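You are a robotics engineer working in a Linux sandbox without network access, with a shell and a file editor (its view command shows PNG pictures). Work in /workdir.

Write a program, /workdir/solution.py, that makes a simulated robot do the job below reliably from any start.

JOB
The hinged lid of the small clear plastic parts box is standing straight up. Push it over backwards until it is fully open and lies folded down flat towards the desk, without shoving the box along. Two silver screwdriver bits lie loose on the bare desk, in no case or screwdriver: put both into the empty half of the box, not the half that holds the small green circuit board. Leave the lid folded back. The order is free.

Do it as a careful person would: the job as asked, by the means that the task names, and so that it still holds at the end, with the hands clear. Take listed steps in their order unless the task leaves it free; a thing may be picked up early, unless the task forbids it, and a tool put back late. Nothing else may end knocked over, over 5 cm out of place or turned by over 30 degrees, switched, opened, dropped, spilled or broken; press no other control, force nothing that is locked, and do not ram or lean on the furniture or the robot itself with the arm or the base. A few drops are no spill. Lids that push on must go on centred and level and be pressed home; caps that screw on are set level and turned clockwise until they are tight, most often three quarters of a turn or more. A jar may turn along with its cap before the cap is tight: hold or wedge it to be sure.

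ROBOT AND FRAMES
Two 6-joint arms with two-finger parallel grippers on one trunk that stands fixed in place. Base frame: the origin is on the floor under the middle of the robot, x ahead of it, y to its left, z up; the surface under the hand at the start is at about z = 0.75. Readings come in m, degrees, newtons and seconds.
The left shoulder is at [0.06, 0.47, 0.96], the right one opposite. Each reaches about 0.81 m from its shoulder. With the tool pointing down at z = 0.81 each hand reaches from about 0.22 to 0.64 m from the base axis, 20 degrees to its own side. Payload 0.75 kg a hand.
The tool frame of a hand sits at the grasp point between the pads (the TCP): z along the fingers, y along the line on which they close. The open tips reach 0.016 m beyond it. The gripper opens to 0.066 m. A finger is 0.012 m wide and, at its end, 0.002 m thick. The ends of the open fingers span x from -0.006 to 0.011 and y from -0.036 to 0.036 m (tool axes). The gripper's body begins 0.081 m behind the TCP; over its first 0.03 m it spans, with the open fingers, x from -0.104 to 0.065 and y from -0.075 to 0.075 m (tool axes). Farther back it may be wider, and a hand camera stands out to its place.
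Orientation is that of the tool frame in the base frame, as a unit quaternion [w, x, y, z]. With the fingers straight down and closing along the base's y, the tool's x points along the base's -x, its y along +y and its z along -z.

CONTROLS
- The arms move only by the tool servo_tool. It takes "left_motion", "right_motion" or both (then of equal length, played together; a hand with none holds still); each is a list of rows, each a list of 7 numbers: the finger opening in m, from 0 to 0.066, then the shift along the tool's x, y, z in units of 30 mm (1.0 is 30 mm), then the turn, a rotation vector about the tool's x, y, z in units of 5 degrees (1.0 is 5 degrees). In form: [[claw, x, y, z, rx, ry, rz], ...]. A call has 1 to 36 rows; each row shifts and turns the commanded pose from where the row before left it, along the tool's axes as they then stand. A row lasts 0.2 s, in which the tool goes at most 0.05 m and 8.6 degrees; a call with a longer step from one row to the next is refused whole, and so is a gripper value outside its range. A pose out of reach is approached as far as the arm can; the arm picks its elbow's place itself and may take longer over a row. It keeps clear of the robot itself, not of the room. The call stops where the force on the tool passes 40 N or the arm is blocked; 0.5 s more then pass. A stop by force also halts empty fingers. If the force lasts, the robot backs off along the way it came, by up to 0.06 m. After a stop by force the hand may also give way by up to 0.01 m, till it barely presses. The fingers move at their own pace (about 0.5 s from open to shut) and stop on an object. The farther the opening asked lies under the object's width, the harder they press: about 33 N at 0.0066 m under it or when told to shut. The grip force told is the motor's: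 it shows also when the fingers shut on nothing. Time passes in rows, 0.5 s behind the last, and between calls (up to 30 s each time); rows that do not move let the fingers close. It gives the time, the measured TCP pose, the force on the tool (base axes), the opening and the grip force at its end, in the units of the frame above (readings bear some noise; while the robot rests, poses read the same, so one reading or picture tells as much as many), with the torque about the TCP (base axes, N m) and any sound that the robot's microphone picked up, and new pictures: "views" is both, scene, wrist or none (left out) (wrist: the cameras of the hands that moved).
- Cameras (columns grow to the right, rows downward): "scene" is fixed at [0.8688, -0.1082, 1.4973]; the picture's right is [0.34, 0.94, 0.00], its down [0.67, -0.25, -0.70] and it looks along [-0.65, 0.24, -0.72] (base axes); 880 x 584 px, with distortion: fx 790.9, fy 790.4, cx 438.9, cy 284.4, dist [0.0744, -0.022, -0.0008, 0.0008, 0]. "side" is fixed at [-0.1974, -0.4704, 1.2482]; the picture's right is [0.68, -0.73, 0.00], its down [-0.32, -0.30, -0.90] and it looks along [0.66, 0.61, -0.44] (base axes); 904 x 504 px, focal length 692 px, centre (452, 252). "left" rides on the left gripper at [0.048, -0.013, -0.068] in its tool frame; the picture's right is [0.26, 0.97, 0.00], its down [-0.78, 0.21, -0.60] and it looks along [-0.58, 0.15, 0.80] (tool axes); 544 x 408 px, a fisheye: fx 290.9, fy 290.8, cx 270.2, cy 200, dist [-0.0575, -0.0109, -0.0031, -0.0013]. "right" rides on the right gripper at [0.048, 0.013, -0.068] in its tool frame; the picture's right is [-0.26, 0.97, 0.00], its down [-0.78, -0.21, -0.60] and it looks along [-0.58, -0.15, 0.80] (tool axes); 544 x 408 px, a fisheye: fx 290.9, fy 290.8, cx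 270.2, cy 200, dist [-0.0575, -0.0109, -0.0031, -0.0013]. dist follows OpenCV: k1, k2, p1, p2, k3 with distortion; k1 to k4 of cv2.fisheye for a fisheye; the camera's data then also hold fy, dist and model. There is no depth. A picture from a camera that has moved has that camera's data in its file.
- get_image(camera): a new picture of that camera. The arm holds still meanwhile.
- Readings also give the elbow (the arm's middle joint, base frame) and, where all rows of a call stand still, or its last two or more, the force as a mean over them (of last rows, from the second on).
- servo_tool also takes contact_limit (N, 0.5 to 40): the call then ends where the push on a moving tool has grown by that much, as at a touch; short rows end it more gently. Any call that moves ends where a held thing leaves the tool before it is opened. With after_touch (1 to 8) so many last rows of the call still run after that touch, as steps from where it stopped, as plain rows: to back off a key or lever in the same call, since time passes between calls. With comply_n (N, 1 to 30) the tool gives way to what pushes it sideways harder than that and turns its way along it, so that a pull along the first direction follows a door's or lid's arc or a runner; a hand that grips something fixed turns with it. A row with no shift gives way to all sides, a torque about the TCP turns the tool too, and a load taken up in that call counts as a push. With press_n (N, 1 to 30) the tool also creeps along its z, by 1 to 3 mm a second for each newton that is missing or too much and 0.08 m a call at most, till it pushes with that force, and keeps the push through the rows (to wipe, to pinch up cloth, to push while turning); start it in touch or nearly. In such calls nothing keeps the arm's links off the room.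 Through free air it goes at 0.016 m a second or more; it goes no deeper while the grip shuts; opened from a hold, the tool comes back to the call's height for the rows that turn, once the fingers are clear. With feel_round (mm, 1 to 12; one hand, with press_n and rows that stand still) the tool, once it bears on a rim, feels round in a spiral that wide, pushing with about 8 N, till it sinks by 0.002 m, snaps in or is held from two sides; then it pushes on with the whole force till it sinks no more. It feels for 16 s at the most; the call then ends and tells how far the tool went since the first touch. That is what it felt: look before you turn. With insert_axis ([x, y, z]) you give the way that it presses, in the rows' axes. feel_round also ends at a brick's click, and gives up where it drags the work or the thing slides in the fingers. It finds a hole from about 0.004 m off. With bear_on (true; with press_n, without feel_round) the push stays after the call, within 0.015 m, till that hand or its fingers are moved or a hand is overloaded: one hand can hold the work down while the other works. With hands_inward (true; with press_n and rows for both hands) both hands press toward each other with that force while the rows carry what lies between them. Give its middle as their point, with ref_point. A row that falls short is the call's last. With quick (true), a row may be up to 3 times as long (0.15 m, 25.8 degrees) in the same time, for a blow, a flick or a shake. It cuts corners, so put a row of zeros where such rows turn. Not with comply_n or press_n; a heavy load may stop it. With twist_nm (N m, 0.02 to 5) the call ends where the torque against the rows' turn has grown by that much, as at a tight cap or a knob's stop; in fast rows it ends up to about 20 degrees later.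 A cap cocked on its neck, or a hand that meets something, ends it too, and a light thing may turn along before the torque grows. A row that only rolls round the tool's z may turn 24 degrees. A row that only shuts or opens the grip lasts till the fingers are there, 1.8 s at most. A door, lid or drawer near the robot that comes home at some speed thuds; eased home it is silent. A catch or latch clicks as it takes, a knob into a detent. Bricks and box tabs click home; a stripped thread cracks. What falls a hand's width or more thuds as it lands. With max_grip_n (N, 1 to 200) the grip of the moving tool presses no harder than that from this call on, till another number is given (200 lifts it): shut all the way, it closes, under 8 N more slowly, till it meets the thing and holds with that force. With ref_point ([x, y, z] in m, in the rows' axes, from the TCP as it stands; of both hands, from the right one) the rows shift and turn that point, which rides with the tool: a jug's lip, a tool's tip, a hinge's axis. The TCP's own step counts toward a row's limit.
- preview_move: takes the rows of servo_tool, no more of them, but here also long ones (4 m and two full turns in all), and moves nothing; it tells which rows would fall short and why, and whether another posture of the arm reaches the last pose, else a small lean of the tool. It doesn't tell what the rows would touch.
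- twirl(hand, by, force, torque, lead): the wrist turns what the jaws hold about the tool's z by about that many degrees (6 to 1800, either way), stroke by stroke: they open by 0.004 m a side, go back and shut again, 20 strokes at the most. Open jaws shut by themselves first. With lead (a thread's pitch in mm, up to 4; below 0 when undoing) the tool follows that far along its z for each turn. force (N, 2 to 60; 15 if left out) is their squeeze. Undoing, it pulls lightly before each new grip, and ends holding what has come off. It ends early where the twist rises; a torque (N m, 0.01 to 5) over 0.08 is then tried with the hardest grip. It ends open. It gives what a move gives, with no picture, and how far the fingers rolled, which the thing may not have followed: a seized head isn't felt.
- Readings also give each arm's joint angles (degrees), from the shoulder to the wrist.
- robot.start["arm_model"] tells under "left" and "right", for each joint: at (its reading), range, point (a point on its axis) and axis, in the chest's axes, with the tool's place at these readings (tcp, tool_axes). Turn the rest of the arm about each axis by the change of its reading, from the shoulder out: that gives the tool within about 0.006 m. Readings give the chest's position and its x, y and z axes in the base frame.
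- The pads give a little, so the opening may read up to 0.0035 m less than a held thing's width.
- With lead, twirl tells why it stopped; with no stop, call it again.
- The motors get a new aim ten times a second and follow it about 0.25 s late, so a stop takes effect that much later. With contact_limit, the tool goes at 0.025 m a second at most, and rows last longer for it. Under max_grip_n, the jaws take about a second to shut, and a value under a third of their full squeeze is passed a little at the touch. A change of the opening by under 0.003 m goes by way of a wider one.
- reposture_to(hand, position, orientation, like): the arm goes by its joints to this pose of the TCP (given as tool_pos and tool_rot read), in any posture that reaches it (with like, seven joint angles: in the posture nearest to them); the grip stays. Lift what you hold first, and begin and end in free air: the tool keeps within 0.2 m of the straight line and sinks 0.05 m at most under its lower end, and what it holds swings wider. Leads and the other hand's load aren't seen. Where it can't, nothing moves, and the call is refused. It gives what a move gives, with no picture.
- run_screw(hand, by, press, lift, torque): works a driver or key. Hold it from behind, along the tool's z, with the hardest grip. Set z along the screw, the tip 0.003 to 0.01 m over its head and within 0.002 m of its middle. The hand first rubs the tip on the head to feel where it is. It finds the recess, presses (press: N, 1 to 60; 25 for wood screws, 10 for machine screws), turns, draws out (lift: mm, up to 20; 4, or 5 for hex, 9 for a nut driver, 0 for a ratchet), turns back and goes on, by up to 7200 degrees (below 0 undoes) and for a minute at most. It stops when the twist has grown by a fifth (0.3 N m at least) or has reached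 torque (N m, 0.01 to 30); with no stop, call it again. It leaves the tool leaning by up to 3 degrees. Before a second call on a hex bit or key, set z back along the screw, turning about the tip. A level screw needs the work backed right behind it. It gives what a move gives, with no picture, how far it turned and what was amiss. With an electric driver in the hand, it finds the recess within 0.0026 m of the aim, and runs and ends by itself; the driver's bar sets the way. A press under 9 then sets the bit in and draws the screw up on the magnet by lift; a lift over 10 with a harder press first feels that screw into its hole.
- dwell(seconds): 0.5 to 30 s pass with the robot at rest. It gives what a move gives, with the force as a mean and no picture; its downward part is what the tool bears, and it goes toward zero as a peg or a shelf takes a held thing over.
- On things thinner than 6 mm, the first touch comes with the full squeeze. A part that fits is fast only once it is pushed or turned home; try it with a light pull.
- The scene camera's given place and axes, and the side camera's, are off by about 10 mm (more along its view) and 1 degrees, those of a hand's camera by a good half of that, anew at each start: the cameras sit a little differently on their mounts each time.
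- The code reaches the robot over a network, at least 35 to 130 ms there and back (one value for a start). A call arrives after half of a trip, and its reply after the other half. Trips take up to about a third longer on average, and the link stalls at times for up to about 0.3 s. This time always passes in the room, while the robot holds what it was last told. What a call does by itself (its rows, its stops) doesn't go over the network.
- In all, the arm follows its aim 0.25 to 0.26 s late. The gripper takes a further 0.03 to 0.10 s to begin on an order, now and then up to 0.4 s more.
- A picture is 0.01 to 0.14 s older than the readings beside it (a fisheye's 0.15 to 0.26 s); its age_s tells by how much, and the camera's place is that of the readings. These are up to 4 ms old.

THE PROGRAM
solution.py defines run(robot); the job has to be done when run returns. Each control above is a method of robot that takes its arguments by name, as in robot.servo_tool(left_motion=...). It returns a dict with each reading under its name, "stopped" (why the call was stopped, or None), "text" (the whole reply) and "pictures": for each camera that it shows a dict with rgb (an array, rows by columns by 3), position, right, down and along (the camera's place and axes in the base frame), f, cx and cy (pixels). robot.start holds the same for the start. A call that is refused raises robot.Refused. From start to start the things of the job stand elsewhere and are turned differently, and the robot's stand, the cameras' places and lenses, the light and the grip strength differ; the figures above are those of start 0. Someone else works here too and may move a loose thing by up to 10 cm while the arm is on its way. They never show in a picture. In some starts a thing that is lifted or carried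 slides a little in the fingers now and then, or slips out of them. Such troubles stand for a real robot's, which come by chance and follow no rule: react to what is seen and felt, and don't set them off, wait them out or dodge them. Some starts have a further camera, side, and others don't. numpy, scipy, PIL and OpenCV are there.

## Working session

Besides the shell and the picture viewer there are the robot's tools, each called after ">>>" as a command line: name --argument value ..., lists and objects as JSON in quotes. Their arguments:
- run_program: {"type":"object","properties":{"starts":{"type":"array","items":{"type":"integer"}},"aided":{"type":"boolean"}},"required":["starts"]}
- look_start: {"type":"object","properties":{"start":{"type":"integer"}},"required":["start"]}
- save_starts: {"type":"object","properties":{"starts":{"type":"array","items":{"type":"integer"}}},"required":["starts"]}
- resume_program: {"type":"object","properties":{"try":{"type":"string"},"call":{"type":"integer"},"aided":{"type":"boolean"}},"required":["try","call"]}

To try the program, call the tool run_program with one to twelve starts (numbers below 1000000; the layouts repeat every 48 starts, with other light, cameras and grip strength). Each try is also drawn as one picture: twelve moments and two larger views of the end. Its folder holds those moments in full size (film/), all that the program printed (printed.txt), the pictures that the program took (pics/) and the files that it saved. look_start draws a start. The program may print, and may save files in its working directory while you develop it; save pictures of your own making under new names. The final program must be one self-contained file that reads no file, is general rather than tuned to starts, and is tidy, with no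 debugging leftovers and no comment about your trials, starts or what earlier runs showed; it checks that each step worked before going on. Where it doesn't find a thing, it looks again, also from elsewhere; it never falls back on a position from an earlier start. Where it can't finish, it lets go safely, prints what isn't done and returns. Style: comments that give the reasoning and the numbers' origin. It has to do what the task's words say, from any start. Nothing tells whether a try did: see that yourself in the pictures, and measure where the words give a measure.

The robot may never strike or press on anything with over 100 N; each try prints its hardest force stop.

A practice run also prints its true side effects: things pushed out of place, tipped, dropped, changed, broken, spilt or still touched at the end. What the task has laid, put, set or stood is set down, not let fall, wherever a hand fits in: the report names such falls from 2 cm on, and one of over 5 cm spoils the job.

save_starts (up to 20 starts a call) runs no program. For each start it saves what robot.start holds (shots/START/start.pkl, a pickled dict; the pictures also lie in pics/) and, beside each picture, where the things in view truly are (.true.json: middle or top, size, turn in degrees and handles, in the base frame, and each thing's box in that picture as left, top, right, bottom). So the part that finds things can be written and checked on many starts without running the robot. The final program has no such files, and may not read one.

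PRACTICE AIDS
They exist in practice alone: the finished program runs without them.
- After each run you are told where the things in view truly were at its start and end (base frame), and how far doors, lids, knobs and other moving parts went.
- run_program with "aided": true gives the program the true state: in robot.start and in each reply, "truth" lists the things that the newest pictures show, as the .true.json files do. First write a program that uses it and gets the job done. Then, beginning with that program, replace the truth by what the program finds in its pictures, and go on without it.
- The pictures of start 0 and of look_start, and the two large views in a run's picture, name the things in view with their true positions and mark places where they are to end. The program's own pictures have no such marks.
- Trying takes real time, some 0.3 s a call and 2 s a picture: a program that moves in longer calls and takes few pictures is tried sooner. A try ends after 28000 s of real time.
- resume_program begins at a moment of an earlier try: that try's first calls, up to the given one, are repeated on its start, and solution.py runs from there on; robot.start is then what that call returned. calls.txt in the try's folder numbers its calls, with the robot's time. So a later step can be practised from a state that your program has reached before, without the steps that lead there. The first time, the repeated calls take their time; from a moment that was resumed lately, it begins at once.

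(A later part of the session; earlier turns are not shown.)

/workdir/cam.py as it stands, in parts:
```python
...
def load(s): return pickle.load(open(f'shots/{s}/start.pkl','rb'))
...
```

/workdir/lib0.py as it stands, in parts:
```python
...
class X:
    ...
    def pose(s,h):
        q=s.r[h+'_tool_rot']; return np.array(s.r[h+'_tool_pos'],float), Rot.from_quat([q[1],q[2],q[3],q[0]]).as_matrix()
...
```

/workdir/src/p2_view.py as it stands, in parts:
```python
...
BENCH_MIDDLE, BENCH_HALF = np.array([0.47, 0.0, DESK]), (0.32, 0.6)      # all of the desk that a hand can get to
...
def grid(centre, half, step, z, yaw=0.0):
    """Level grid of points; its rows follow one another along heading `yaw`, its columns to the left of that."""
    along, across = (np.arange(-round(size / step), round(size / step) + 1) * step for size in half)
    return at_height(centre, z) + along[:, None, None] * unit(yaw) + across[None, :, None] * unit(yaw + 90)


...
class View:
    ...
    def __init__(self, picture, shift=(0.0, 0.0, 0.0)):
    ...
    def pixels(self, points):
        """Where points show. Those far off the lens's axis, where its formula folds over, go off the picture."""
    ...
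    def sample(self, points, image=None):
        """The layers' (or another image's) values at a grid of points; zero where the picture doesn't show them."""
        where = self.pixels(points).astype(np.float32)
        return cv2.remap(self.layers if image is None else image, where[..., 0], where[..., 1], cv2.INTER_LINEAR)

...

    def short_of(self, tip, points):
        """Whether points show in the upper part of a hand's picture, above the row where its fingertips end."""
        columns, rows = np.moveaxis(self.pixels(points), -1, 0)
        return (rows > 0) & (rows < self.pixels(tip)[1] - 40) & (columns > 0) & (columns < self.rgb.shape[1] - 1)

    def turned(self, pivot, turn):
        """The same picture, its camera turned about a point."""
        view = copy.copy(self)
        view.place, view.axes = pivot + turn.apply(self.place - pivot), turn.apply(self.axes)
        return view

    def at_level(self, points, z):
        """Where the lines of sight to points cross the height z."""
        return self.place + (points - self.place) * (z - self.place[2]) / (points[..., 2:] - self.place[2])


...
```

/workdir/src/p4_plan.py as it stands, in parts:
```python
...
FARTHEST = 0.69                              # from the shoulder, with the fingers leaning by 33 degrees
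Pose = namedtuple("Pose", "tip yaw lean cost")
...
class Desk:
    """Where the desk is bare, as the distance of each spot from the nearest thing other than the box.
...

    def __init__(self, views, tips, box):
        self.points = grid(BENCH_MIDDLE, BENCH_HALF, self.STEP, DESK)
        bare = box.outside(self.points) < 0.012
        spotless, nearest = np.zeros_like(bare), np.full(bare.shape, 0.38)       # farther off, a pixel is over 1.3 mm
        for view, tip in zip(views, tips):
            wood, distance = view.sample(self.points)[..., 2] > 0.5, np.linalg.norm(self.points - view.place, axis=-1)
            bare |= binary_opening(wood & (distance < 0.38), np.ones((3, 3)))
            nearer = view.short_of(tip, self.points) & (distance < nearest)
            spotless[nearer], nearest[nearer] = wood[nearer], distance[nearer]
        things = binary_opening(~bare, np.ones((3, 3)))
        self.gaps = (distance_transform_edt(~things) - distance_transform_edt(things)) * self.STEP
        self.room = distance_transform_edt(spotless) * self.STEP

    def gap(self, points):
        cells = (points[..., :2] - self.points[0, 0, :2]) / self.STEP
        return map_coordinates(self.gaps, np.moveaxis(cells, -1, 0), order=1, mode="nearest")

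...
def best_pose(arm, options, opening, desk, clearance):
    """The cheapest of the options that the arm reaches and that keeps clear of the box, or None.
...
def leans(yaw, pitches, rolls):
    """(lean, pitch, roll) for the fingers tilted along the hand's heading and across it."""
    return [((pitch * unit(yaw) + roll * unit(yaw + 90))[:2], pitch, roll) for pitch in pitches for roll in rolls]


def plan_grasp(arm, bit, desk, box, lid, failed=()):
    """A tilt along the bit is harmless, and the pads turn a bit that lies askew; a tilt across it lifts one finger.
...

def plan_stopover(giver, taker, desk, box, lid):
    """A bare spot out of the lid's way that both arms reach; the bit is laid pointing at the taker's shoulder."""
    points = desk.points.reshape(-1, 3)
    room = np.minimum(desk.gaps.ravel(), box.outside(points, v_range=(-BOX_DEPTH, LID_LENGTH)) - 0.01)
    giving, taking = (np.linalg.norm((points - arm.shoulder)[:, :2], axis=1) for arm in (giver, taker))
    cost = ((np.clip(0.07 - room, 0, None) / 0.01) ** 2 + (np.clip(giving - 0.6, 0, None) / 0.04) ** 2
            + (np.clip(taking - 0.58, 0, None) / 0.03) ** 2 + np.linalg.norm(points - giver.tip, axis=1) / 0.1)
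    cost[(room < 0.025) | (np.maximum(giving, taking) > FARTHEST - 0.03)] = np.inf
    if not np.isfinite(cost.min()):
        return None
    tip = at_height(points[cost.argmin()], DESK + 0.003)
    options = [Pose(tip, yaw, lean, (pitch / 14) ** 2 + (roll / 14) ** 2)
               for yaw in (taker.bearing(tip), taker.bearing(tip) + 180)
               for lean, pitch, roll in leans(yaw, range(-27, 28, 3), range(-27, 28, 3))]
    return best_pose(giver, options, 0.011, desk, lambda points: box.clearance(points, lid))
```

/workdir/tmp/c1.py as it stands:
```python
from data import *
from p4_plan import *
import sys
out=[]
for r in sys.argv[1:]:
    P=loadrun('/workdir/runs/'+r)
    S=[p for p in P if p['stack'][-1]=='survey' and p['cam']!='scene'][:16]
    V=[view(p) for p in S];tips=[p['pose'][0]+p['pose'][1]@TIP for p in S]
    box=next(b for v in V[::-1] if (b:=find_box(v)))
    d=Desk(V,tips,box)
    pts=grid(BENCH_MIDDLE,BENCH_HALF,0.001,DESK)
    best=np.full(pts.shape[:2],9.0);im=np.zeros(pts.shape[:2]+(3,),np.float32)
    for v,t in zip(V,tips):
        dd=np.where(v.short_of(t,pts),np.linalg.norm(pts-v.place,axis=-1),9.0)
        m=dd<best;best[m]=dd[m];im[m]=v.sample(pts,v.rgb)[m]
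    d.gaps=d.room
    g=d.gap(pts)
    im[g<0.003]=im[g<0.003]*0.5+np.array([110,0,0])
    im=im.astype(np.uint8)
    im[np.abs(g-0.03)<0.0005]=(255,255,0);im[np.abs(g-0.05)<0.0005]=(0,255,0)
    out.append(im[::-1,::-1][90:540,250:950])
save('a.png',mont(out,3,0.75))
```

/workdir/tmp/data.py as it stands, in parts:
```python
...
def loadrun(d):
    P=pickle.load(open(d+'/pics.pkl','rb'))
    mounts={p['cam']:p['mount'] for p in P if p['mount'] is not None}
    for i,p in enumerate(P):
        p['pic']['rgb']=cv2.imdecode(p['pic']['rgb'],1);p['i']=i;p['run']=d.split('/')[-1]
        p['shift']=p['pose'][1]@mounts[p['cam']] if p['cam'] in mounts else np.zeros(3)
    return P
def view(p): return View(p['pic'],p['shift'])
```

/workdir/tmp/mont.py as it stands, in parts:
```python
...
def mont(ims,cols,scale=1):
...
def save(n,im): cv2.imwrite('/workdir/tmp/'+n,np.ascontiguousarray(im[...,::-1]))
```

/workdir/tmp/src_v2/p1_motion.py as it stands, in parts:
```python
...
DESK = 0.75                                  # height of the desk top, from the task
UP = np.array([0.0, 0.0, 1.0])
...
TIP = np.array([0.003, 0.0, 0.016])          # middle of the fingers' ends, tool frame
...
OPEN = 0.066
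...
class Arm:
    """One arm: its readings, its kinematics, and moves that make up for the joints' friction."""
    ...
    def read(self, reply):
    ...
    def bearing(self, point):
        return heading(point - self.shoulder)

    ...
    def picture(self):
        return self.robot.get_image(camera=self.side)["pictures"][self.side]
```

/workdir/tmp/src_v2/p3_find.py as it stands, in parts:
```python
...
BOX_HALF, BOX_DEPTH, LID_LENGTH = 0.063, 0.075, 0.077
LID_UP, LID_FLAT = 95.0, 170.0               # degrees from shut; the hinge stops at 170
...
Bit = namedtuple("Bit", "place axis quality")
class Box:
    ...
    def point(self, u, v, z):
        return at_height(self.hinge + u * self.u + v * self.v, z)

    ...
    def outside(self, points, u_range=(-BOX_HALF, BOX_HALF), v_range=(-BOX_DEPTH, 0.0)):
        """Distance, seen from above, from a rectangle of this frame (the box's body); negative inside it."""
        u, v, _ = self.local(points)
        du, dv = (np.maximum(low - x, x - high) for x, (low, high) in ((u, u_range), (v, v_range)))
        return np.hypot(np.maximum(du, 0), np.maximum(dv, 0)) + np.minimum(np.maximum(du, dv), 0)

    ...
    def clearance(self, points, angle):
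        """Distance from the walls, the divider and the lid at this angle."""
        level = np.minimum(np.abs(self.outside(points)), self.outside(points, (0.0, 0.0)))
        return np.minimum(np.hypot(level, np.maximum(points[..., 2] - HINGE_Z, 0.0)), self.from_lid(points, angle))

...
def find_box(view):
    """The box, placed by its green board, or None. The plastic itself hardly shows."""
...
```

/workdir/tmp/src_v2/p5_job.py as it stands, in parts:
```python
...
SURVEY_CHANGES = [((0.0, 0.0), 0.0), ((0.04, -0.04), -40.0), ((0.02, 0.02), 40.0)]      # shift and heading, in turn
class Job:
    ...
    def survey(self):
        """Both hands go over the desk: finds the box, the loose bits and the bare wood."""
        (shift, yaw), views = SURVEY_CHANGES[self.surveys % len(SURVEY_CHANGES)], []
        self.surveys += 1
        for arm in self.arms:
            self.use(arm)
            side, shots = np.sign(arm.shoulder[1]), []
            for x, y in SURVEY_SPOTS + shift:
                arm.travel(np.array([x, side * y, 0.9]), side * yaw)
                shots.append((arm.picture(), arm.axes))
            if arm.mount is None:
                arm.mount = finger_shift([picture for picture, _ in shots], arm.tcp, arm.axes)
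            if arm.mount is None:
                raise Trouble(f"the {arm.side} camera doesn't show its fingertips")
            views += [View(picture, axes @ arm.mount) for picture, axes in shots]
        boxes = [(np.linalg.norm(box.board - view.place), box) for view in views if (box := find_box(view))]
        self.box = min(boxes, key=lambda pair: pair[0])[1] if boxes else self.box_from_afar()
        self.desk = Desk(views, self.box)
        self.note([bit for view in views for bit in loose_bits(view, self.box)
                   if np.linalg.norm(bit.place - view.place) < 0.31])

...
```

View /workdir/tmp/a.png

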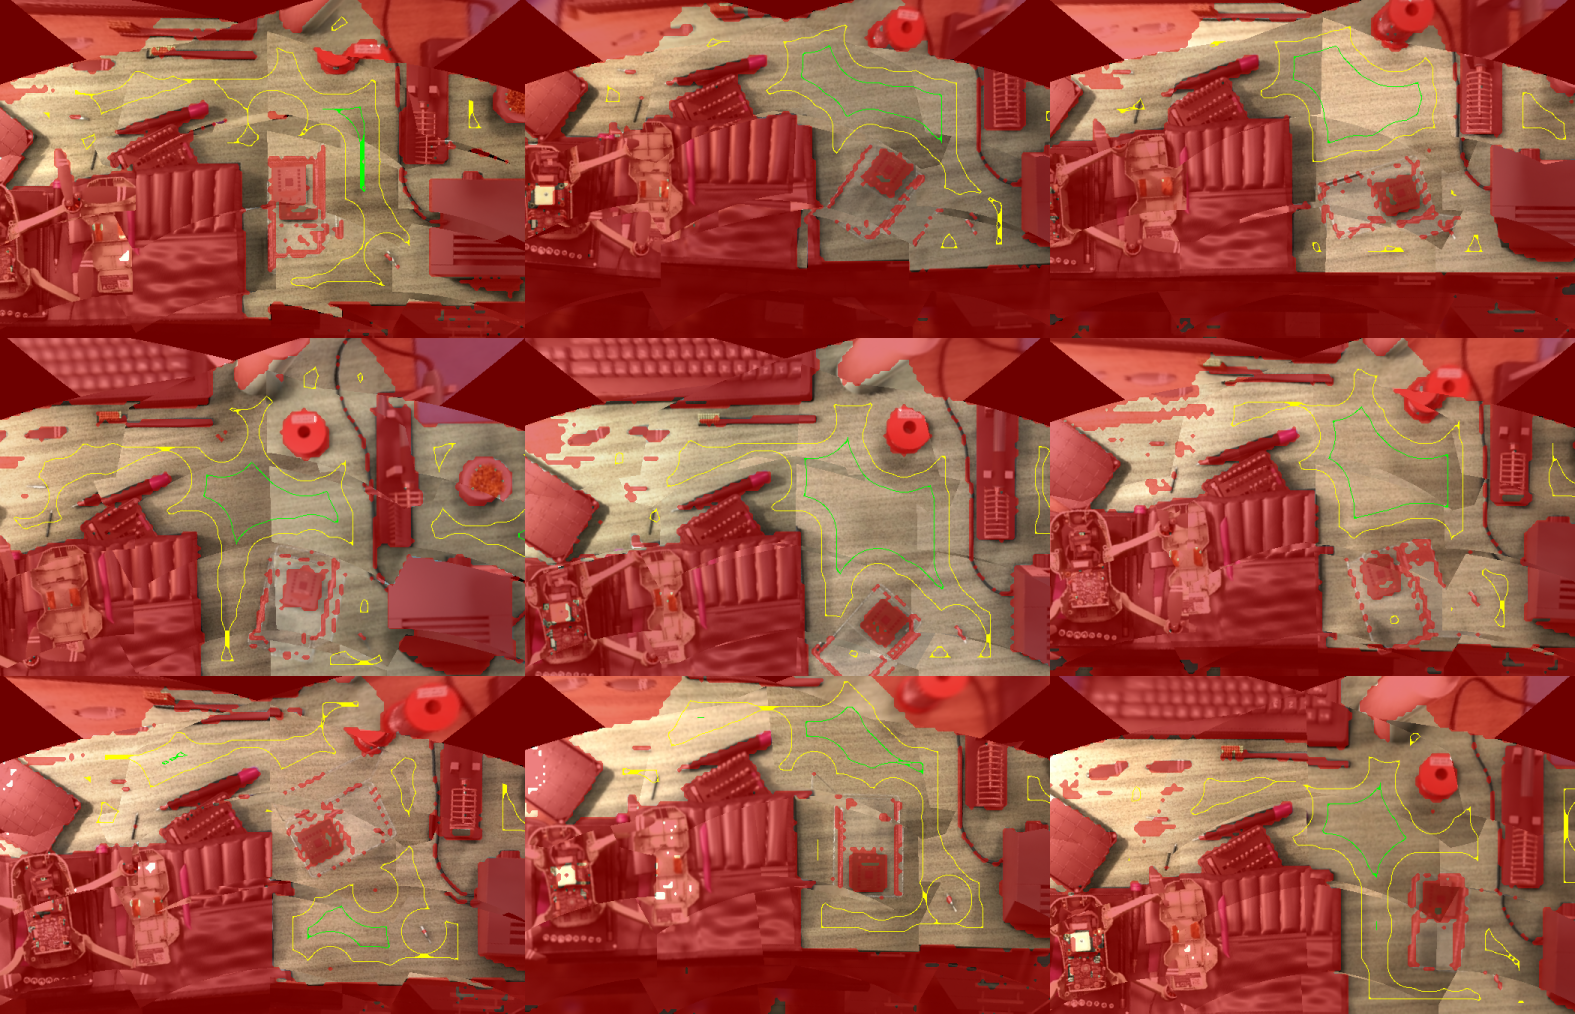

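```bash
cd /workdir && python - <<'E'
def sub(f,a,b,n=1):
    s=open(f).read(); assert s.count(a)>=1,(f,a); open(f,'w').write(s.replace(a,b) if n==0 else s.replace(a,b,n))
f='src/p2_view.py'
a=open(f).read()
i=a.index('    def short_of(');j=a.index('    def turned(')
a=a[:i]+'''    def shows(self, points, tip):
        """Whether a hand's picture shows the points above its open fingers or between them (they are 200 px apart)."""
        (columns, rows), (column, row) = np.moveaxis(self.pixels(points), -1, 0), self.pixels(tip)
        framed = (rows > 0) & (rows < self.rgb.shape[0] - 1) & (columns > 0) & (columns < self.rgb.shape[1] - 1)
        return framed & ((rows < row - 55) | (np.abs(columns - column) < 65))

'''+a[j:]
open(f,'w').write(a)
f='src/p4_plan.py'
sub(f,'view.short_of(tip, self.points)','view.shows(self.points, tip)')
a=open(f).read()
i=a.index('def plan_stopover(')
a=a[:i]+'''def plan_stopover(giver, taker, desk, box, lid):
    """A roomy spot out of the lid's way where one arm can lay the bit down and the other, or the same, take it up.

    The map is up to 2 cm off, and the bit has to show with bare wood all round it; hence 6 cm of room are asked for.
    """
    points = desk.points.reshape(-1, 3)
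    room = np.minimum(desk.room.ravel(), box.outside(points, v_range=(-BOX_DEPTH, LID_LENGTH)) - 0.005)
    giving, taking = (np.linalg.norm((points - arm.shoulder)[:, :2], axis=1) for arm in (giver, taker))
    cost = ((np.clip(0.06 - room, 0, None) / 0.008) ** 2 + (np.clip(giving - 0.6, 0, None) / 0.04) ** 2
            + (np.clip(taking - 0.58, 0, None) / 0.04) ** 2 + (np.linalg.norm(points - box.hinge, axis=1) / 0.12) ** 2)
    cost[(room < 0.025) | (np.maximum(giving, taking) > FARTHEST - 0.02)] = np.inf
    rated = []
    for _ in range(8):
        spot, spot_cost = points[cost.argmin()], cost.min()
        if spot_cost == np.inf:
            break
        cost[np.linalg.norm(points - spot, axis=1) < 0.025] = np.inf
        # Laid pointing at the taker's shoulder, the bit suits a hand that leans outward to reach it.
        options = [Pose(spot + 0.003 * UP, yaw, lean, (pitch / 14) ** 2 + (roll / 14) ** 2)
                   for yaw in (taker.bearing(spot), taker.bearing(spot) + 180)
                   for lean, pitch, roll in leans(yaw, range(-30, 31, 3), range(-30, 31, 3))]
        laying = best_pose(giver, options, 0.011, desk, lambda points: box.clearance(points, lid))
        taking = laying and plan_grasp(taker, Bit(spot, laying.yaw, 1.0), desk, box, LID_FLAT)
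        if taking:
            rated.append(laying._replace(cost=spot_cost + laying.cost + taking.cost))
    return min(rated, key=lambda pose: pose.cost, default=None)
'''
open(f,'w').write(a)
sub('src/p5_job.py','(shift, yaw), views = SURVEY_CHANGES[self.surveys % len(SURVEY_CHANGES)], []','(shift, yaw), views, tips = SURVEY_CHANGES[self.surveys % len(SURVEY_CHANGES)], [], []')
sub('src/p5_job.py','''                shots.append((arm.picture(), arm.axes))
''','''                shots.append((arm.picture(), arm.axes))
                tips.append(arm.tip)
''')
sub('src/p5_job.py','Desk(views, self.box)','Desk(views, tips, self.box)')
E
sed -i 's/v.short_of(t,pts)/v.shows(pts,t)/' tmp/c1.py
cat > tmp/c2.py <<'E'
from data import *
from p4_plan import *
import sys,time
class R: pass
out=[]
for r in sys.argv[1:]:
    P=loadrun('/workdir/runs/'+r)
    S=[p for p in P if p['stack'][-1]=='survey' and p['cam']!='scene'][:16]
    V=[view(p) for p in S];tips=[p['pose'][0]+p['pose'][1]@TIP for p in S]
    box=min([(np.linalg.norm(b.board-v.place),b) for v in V if (b:=find_box(v))],key=lambda x:x[0])[1]
    d=Desk(V,tips,box)
    rob=R();rob.start=pickle.load(open('/workdir/shots/%d/start.pkl'%(int(r.split('start')[1])%48),'rb'))
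    L,Rr=Arm(rob,'left'),Arm(rob,'right')
    pts=grid(BENCH_MIDDLE,BENCH_HALF,0.001,DESK)
    best=np.full(pts.shape[:2],9.0);im=np.zeros(pts.shape[:2]+(3,),np.float32)
    for v,t in zip(V,tips):
        dd=np.where(v.shows(pts,t),np.linalg.norm(pts-v.place,axis=-1),9.0)
        m=dd<best;best[m]=dd[m];im[m]=v.sample(pts,v.rgb)[m]
    im=np.ascontiguousarray(im.astype(np.uint8))
    px=lambda p:(int((p[1]-pts[0,0,1])*1000),int((p[0]-pts[0,0,0])*1000))
    cv2.polylines(im,[np.int32([px(box.point(u,v,0)) for u,v in ((-.063,-.075),(.063,-.075),(.063,.077),(-.063,.077))])],True,(255,255,0))
    print(r,end=' ')
    for g,lid,col in ((Rr,95,(255,0,0)),(L,170,(0,0,255))):
        t=time.time();p=plan_stopover(g,Rr,d,box,lid)
        print(g.side,None if p is None else (p.tip[:2].round(3),round(p.yaw),p.lean.round(),round(p.cost,1)),'%.1fs'%(time.time()-t),end=' ')
        if p: cv2.circle(im,px(p.tip),8,col,2)
    print()
    out.append(im[::-1,::-1][90:540,350:950])
save('a.png',mont(out,4,0.66))
E
cd tmp && python c2.py 016_start101 016_start104 016_start107 016_start105 016_start100 016_start106 016_start126 016_start134 014_start29 014_start37 014_start7
```

```text
016_start101 right (array([ 0.39, -0.19]), 40, array([21., -6.]), np.float64(37.9)) 1.1s left (array([ 0.32, -0.07]), 237, array([ -8., -13.]), np.float64(37.3)) 0.8s 
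016_start104 right (array([ 0.575, -0.15 ]), 32, array([13.,  1.]), np.float64(4.4)) 1.0s left None 0.0s 
016_start107 right (array([ 0.54 , -0.095]), 38, array([9., 7.]), np.float64(3.6)) 0.9s left (array([ 0.5  , -0.035]), 45, array([ 23., -15.]), np.float64(87.9)) 0.6s 
016_start105 right (array([ 0.48 , -0.035]), 46, array([13.,  0.]), np.float64(5.3)) 1.1s left (array([ 0.48, -0.02]), 227, array([ 17., -12.]), np.float64(8.7)) 1.1s 
016_start100 right (array([ 0.43 , -0.145]), 41, array([0., 0.]), np.float64(1.8)) 1.7s left (array([ 0.415, -0.08 ]), 48, array([28., -9.]), np.float64(58.7)) 1.2s 
016_start106 right (array([ 0.495, -0.13 ]), 38, array([-4.,  1.]), np.float64(1.4)) 1.2s left (array([ 0.465, -0.06 ]), 45, array([ 32., -10.]), np.float64(84.3)) 0.8s 
016_start126 right (array([ 0.36 , -0.125]), 49, array([-11.,   1.]), np.float64(5.0)) 1.7s left (array([ 0.39 , -0.105]), 228, array([ 14., -21.]), np.float64(33.4)) 1.5s 
016_start134 right (array([ 0.535, -0.115]), 37, array([ 8., -1.]), np.float64(6.6)) 1.0s left (array([ 0.305, -0.065]), 59, array([-3., -5.]), np.float64(141.6)) 0.6s 
014_start29 right (array([ 0.45, -0.2 ]), 35, array([ 1., -7.]), np.float64(4.6)) 1.2s left (array([ 0.365, -0.11 ]), 230, array([ -6., -30.]), np.float64(107.6)) 0.5s 
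014_start37 right (array([ 0.49 , -0.105]), 40, array([9., 4.]), np.float64(5.1)) 1.1s left (array([ 0.355, -0.08 ]), 53, array([18., -6.]), np.float64(52.2)) 1.3s 
014_start7 right (array([ 0.45, -0.08]), 45, array([-2., -2.]), np.float64(2.2)) 1.3s left (array([ 0.405, -0.1  ]), 227, array([ 20., -18.]), np.float64(11.6)) 1.1s 
```

View /workdir/tmp/a.png

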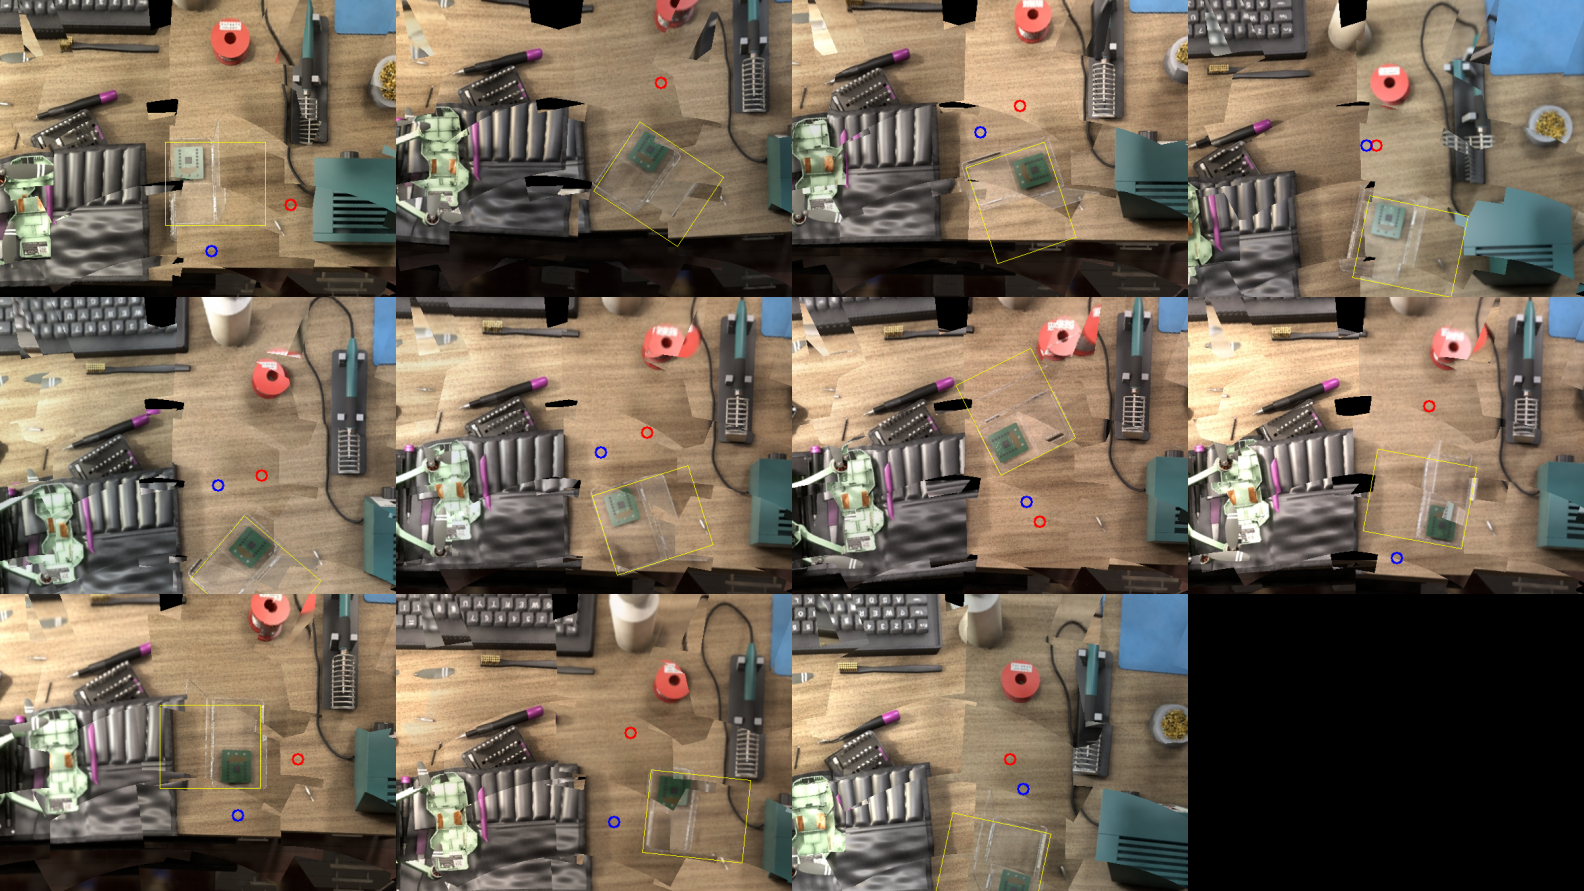

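```bash
cd /workdir && python - <<'E'
def sub(f,a,b,n=1):
    s=open(f).read(); assert s.count(a)>=1,(f,a); open(f,'w').write(s.replace(a,b) if n==0 else s.replace(a,b,n))
f='src/p2_view.py'
a=open(f).read()
i=a.index('    def shows(');j=a.index('    def turned(')
a=a[:i]+'''    def past_fingers(self, points, tip, axes):
        """Whether the lines of sight to the points pass in front of the hand's open fingertips or between them."""
        x, y, _ = np.moveaxis((self.at_level(points, tip[2]) - tip) @ axes, -1, 0)
        return (x > 0.014) | (np.abs(y) < OPEN / 2 - 0.008)

'''+a[j:]
open(f,'w').write(a)
f='src/p4_plan.py'
sub(f,'''        for view, tip in zip(views, tips):
            wood, distance = view.sample(self.points)[..., 2] > 0.5, np.linalg.norm(self.points - view.place, axis=-1)
            bare |= binary_opening(wood & (distance < 0.38), np.ones((3, 3)))
            nearer = view.shows(self.points, tip) & (distance < nearest)
''','''        for view, hand in zip(views, hands):
            layers, distance = view.sample(self.points), np.linalg.norm(self.points - view.place, axis=-1)
            wood = layers[..., 2] > 0.5
            bare |= binary_opening(wood & (distance < 0.38), np.ones((3, 3)))
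            nearer = (distance < nearest) & (layers[..., 3] > 0) & view.past_fingers(self.points, *hand)
''')
sub(f,'def __init__(self, views, tips, box):','def __init__(self, views, hands, box):')
f='src/p5_job.py'
sub(f,'(shift, yaw), views, tips =','(shift, yaw), views, hands =')
sub(f,'tips.append(arm.tip)','hands.append((arm.tip, arm.axes))')
sub(f,'Desk(views, tips, self.box)','Desk(views, hands, self.box)')
for f in ('tmp/c1.py','tmp/c2.py'):
    sub(f,"tips=[p['pose'][0]+p['pose'][1]@TIP for p in S]","tips=[(p['pose'][0]+p['pose'][1]@TIP,p['pose'][1]) for p in S]")
    sub(f,"v.shows(pts,t)","v.past_fingers(pts,*t)&(v.sample(pts)[...,3]>0)")
sub('tmp/c2.py',"    im=np.ascontiguousarray(","    d2=copy.copy(d);d2.gaps=d.room;g=d2.gap(pts);im[g<0.003]=im[g<0.003]*0.6+np.array([90,0,0])\n    im=np.ascontiguousarray(")
E
cd tmp && python c2.py 016_start101 016_start104 016_start107 016_start105 016_start100 016_start106 016_start126 016_start134 014_start29 014_start37 014_start7
```

```text
016_start101 right (array([ 0.5  , -0.435]), 5, array([-1.,  9.]), np.float64(16.2)) 1.2s left (array([ 0.32 , -0.065]), 237, array([ -6., -10.]), np.float64(38.0)) 0.9s 
016_start104 right (array([ 0.575, -0.145]), 32, array([12.,  4.]), np.float64(3.7)) 1.0s left None 0.0s 
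016_start107 right (array([ 0.55 , -0.105]), 37, array([13.,  2.]), np.float64(5.5)) 1.0s left (array([ 0.495, -0.035]), 45, array([ 23., -15.]), np.float64(96.0)) 0.4s 
016_start105 right (array([ 0.48, -0.04]), 46, array([13.,  0.]), np.float64(6.0)) 1.1s left (array([ 0.475, -0.02 ]), 227, array([ 11., -14.]), np.float64(9.1)) 1.2s 
016_start100 right (array([ 0.45 , -0.125]), 42, array([0., 0.]), np.float64(2.8)) 1.5s left (array([ 0.37, -0.06]), 53, array([28.,  2.]), np.float64(73.7)) 1.1s 
016_start106 right (array([ 0.495, -0.13 ]), 38, array([-4.,  1.]), np.float64(1.4)) 1.2s left (array([ 0.465, -0.06 ]), 45, array([ 32., -10.]), np.float64(84.3)) 0.8s 
016_start126 right (array([ 0.36 , -0.125]), 49, array([-11.,   1.]), np.float64(5.0)) 1.6s left (array([ 0.36 , -0.125]), 229, array([ -6., -34.]), np.float64(27.0)) 1.4s 
016_start134 right (array([ 0.54, -0.11]), 37, array([9., 3.]), np.float64(6.6)) 1.0s left (array([ 0.305, -0.065]), 59, array([-3., -5.]), np.float64(141.6)) 0.2s 
014_start29 right (array([ 0.59, -0.12]), 33, array([10., 17.]), np.float64(14.0)) 1.1s left (array([ 0.365, -0.11 ]), 230, array([ -6., -30.]), np.float64(107.6)) 0.5s 
014_start37 right (array([ 0.47, -0.08]), 44, array([-2., 11.]), np.float64(5.9)) 1.4s left (array([ 0.355, -0.08 ]), 53, array([18., -6.]), np.float64(52.2)) 1.2s 
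014_start7 right (array([ 0.46 , -0.055]), 46, array([4., 0.]), np.float64(2.3)) 1.2s left (array([ 0.455, -0.07 ]), 225, array([ 19., -19.]), np.float64(13.2)) 1.0s 
```

View /workdir/tmp/a.png

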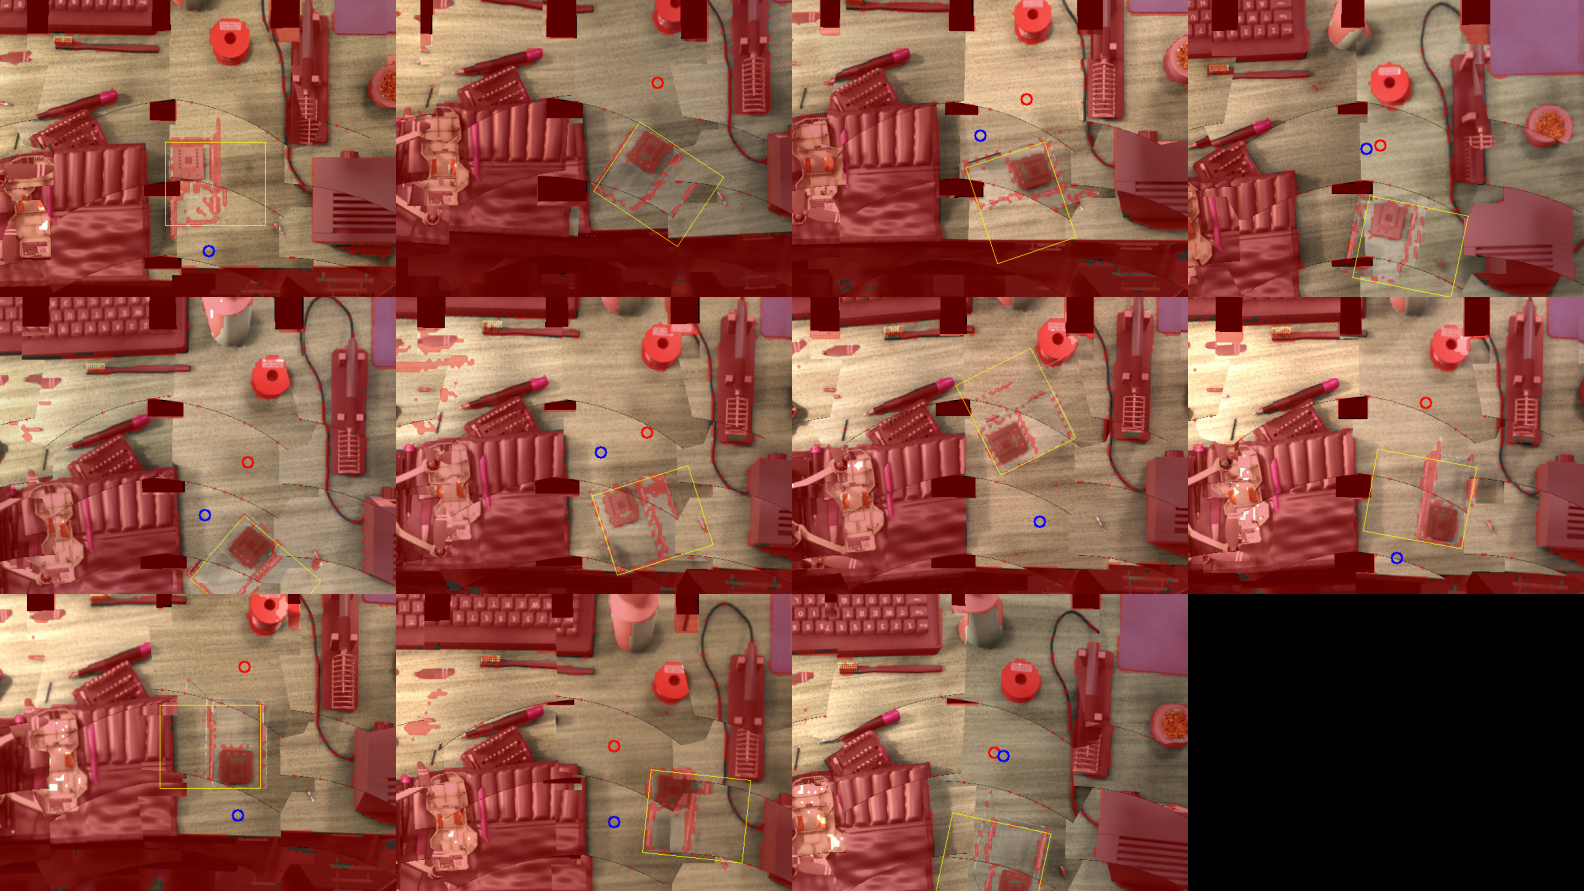

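```bash
cd /workdir && python - <<'E'
def sub(f,a,b,n=1):
    s=open(f).read(); assert s.count(a)>=1,(f,a); open(f,'w').write(s.replace(a,b) if n==0 else s.replace(a,b,n))
f='src/p2_view.py'
a=open(f).read()
i=a.index('    def past_fingers(');j=a.index('    def turned(')
a=a[:i]+'''    def shows(self, points, tip, axes):
        """Whether points are in the picture, and seen in front of the hand's open fingertips or between them."""
        x, y, _ = np.moveaxis((self.at_level(points, tip[2]) - tip) @ axes, -1, 0)
        framed = self.sample(points, np.ones_like(self.rgb[..., 0])) > 0.99
        return framed & ((x > 0.014) | (np.abs(y) < OPEN / 2 - 0.008))

'''+a[j:]
open(f,'w').write(a)
f='src/p4_plan.py'
a=open(f).read()
i=a.index('        spotless, nearest =');j=a.index('    def gap(self')
a=a[:i]+'''        spotless, nearest = np.ones_like(bare), np.full(bare.shape, np.inf)
        for view, hand in zip(views, hands):
            distance = np.linalg.norm(self.points - view.place, axis=-1)
            wood, near = view.sample(self.points)[..., 2] > 0.5, distance < 0.38     # beyond, a pixel is over 1.3 mm
            bare |= binary_opening(wood & near, np.ones((3, 3)))
            best = near & (distance < nearest) & view.shows(self.points, *hand)
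            spotless[best], nearest[best] = wood[best], distance[best]
        things = binary_opening(~bare, np.ones((3, 3)))
        self.gaps = (distance_transform_edt(~things) - distance_transform_edt(things)) * self.STEP
        self.room = distance_transform_edt(spotless & ~things) * self.STEP

'''+a[j:]
open(f,'w').write(a)
sub(f,'''    cost = ((np.clip(0.06 - room, 0, None) / 0.008) ** 2 + (np.clip(giving - 0.6, 0, None) / 0.04) ** 2
            + (np.clip(taking - 0.58, 0, None) / 0.04) ** 2 + (np.linalg.norm(points - box.hinge, axis=1) / 0.12) ** 2)
    cost[(room < 0.025) | (np.maximum(giving, taking) > FARTHEST - 0.02)] = np.inf
''','''    detour = np.linalg.norm(points - box.hinge, axis=1)
    cost = ((np.clip(0.06 - room, 0, None) / 0.008) ** 2 + (np.clip(giving - 0.6, 0, None) / 0.04) ** 2
            + (np.clip(taking - 0.58, 0, None) / 0.04) ** 2 + (detour / 0.12) ** 2)
    cost[(room < 0.025) | (np.maximum(giving, taking) > FARTHEST - 0.02) | (detour > 0.27)] = np.inf
''')
for f in ('tmp/c1.py','tmp/c2.py'):
    sub(f,"v.past_fingers(pts,*t)&(v.sample(pts)[...,3]>0)","v.shows(pts,*t)")
E
cd tmp && python c2.py 016_start101 016_start104 016_start107 016_start105 016_start100 016_start106 016_start126 016_start134 014_start29 014_start37 014_start7
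```

```text
016_start101 right (array([ 0.565, -0.05 ]), 40, array([15., 20.]), np.float64(34.6)) 0.8s left (array([ 0.32, -0.07]), 237, array([ -8., -13.]), np.float64(37.3)) 1.1s 
016_start104 right (array([ 0.575, -0.15 ]), 32, array([13.,  1.]), np.float64(4.4)) 1.0s left None 0.0s 
016_start107 right (array([ 0.54 , -0.095]), 38, array([9., 7.]), np.float64(3.6)) 0.9s left (array([ 0.51, -0.02]), 45, array([30., -8.]), np.float64(92.7)) 0.7s 
016_start105 right (array([ 0.465, -0.04 ]), 47, array([8., 0.]), np.float64(4.3)) 1.0s left (array([ 0.465, -0.035]), 47, array([ 15., -14.]), np.float64(6.7)) 1.0s 
016_start100 right (array([ 0.43 , -0.145]), 41, array([0., 0.]), np.float64(1.8)) 1.5s left (array([ 0.415, -0.095]), 47, array([ 28., -14.]), np.float64(52.9)) 1.1s 
016_start106 right (array([ 0.495, -0.13 ]), 38, array([-4.,  1.]), np.float64(1.4)) 1.1s left (array([ 0.465, -0.06 ]), 45, array([ 32., -10.]), np.float64(84.3)) 1.0s 
016_start126 right (array([ 0.36 , -0.125]), 49, array([-11.,   1.]), np.float64(5.0)) 1.6s left (array([ 0.36, -0.12]), 229, array([ -4., -32.]), np.float64(33.6)) 1.3s 
016_start134 right (array([ 0.535, -0.115]), 37, array([ 8., -1.]), np.float64(6.6)) 0.9s left (array([ 0.3 , -0.08]), 238, array([ -8., -13.]), np.float64(143.1)) 0.7s 
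014_start29 right (array([ 0.45, -0.2 ]), 35, array([ 1., -7.]), np.float64(3.9)) 1.1s left (array([ 0.365, -0.11 ]), 230, array([ -6., -30.]), np.float64(107.6)) 0.5s 
014_start37 right (array([ 0.49 , -0.105]), 40, array([9., 4.]), np.float64(5.1)) 1.1s left (array([ 0.355, -0.08 ]), 53, array([18., -6.]), np.float64(52.2)) 1.2s 
014_start7 right (array([ 0.45, -0.08]), 45, array([-2., -2.]), np.float64(2.2)) 1.2s left (array([ 0.405, -0.1  ]), 227, array([ 20., -18.]), np.float64(11.6)) 1.0s 
```

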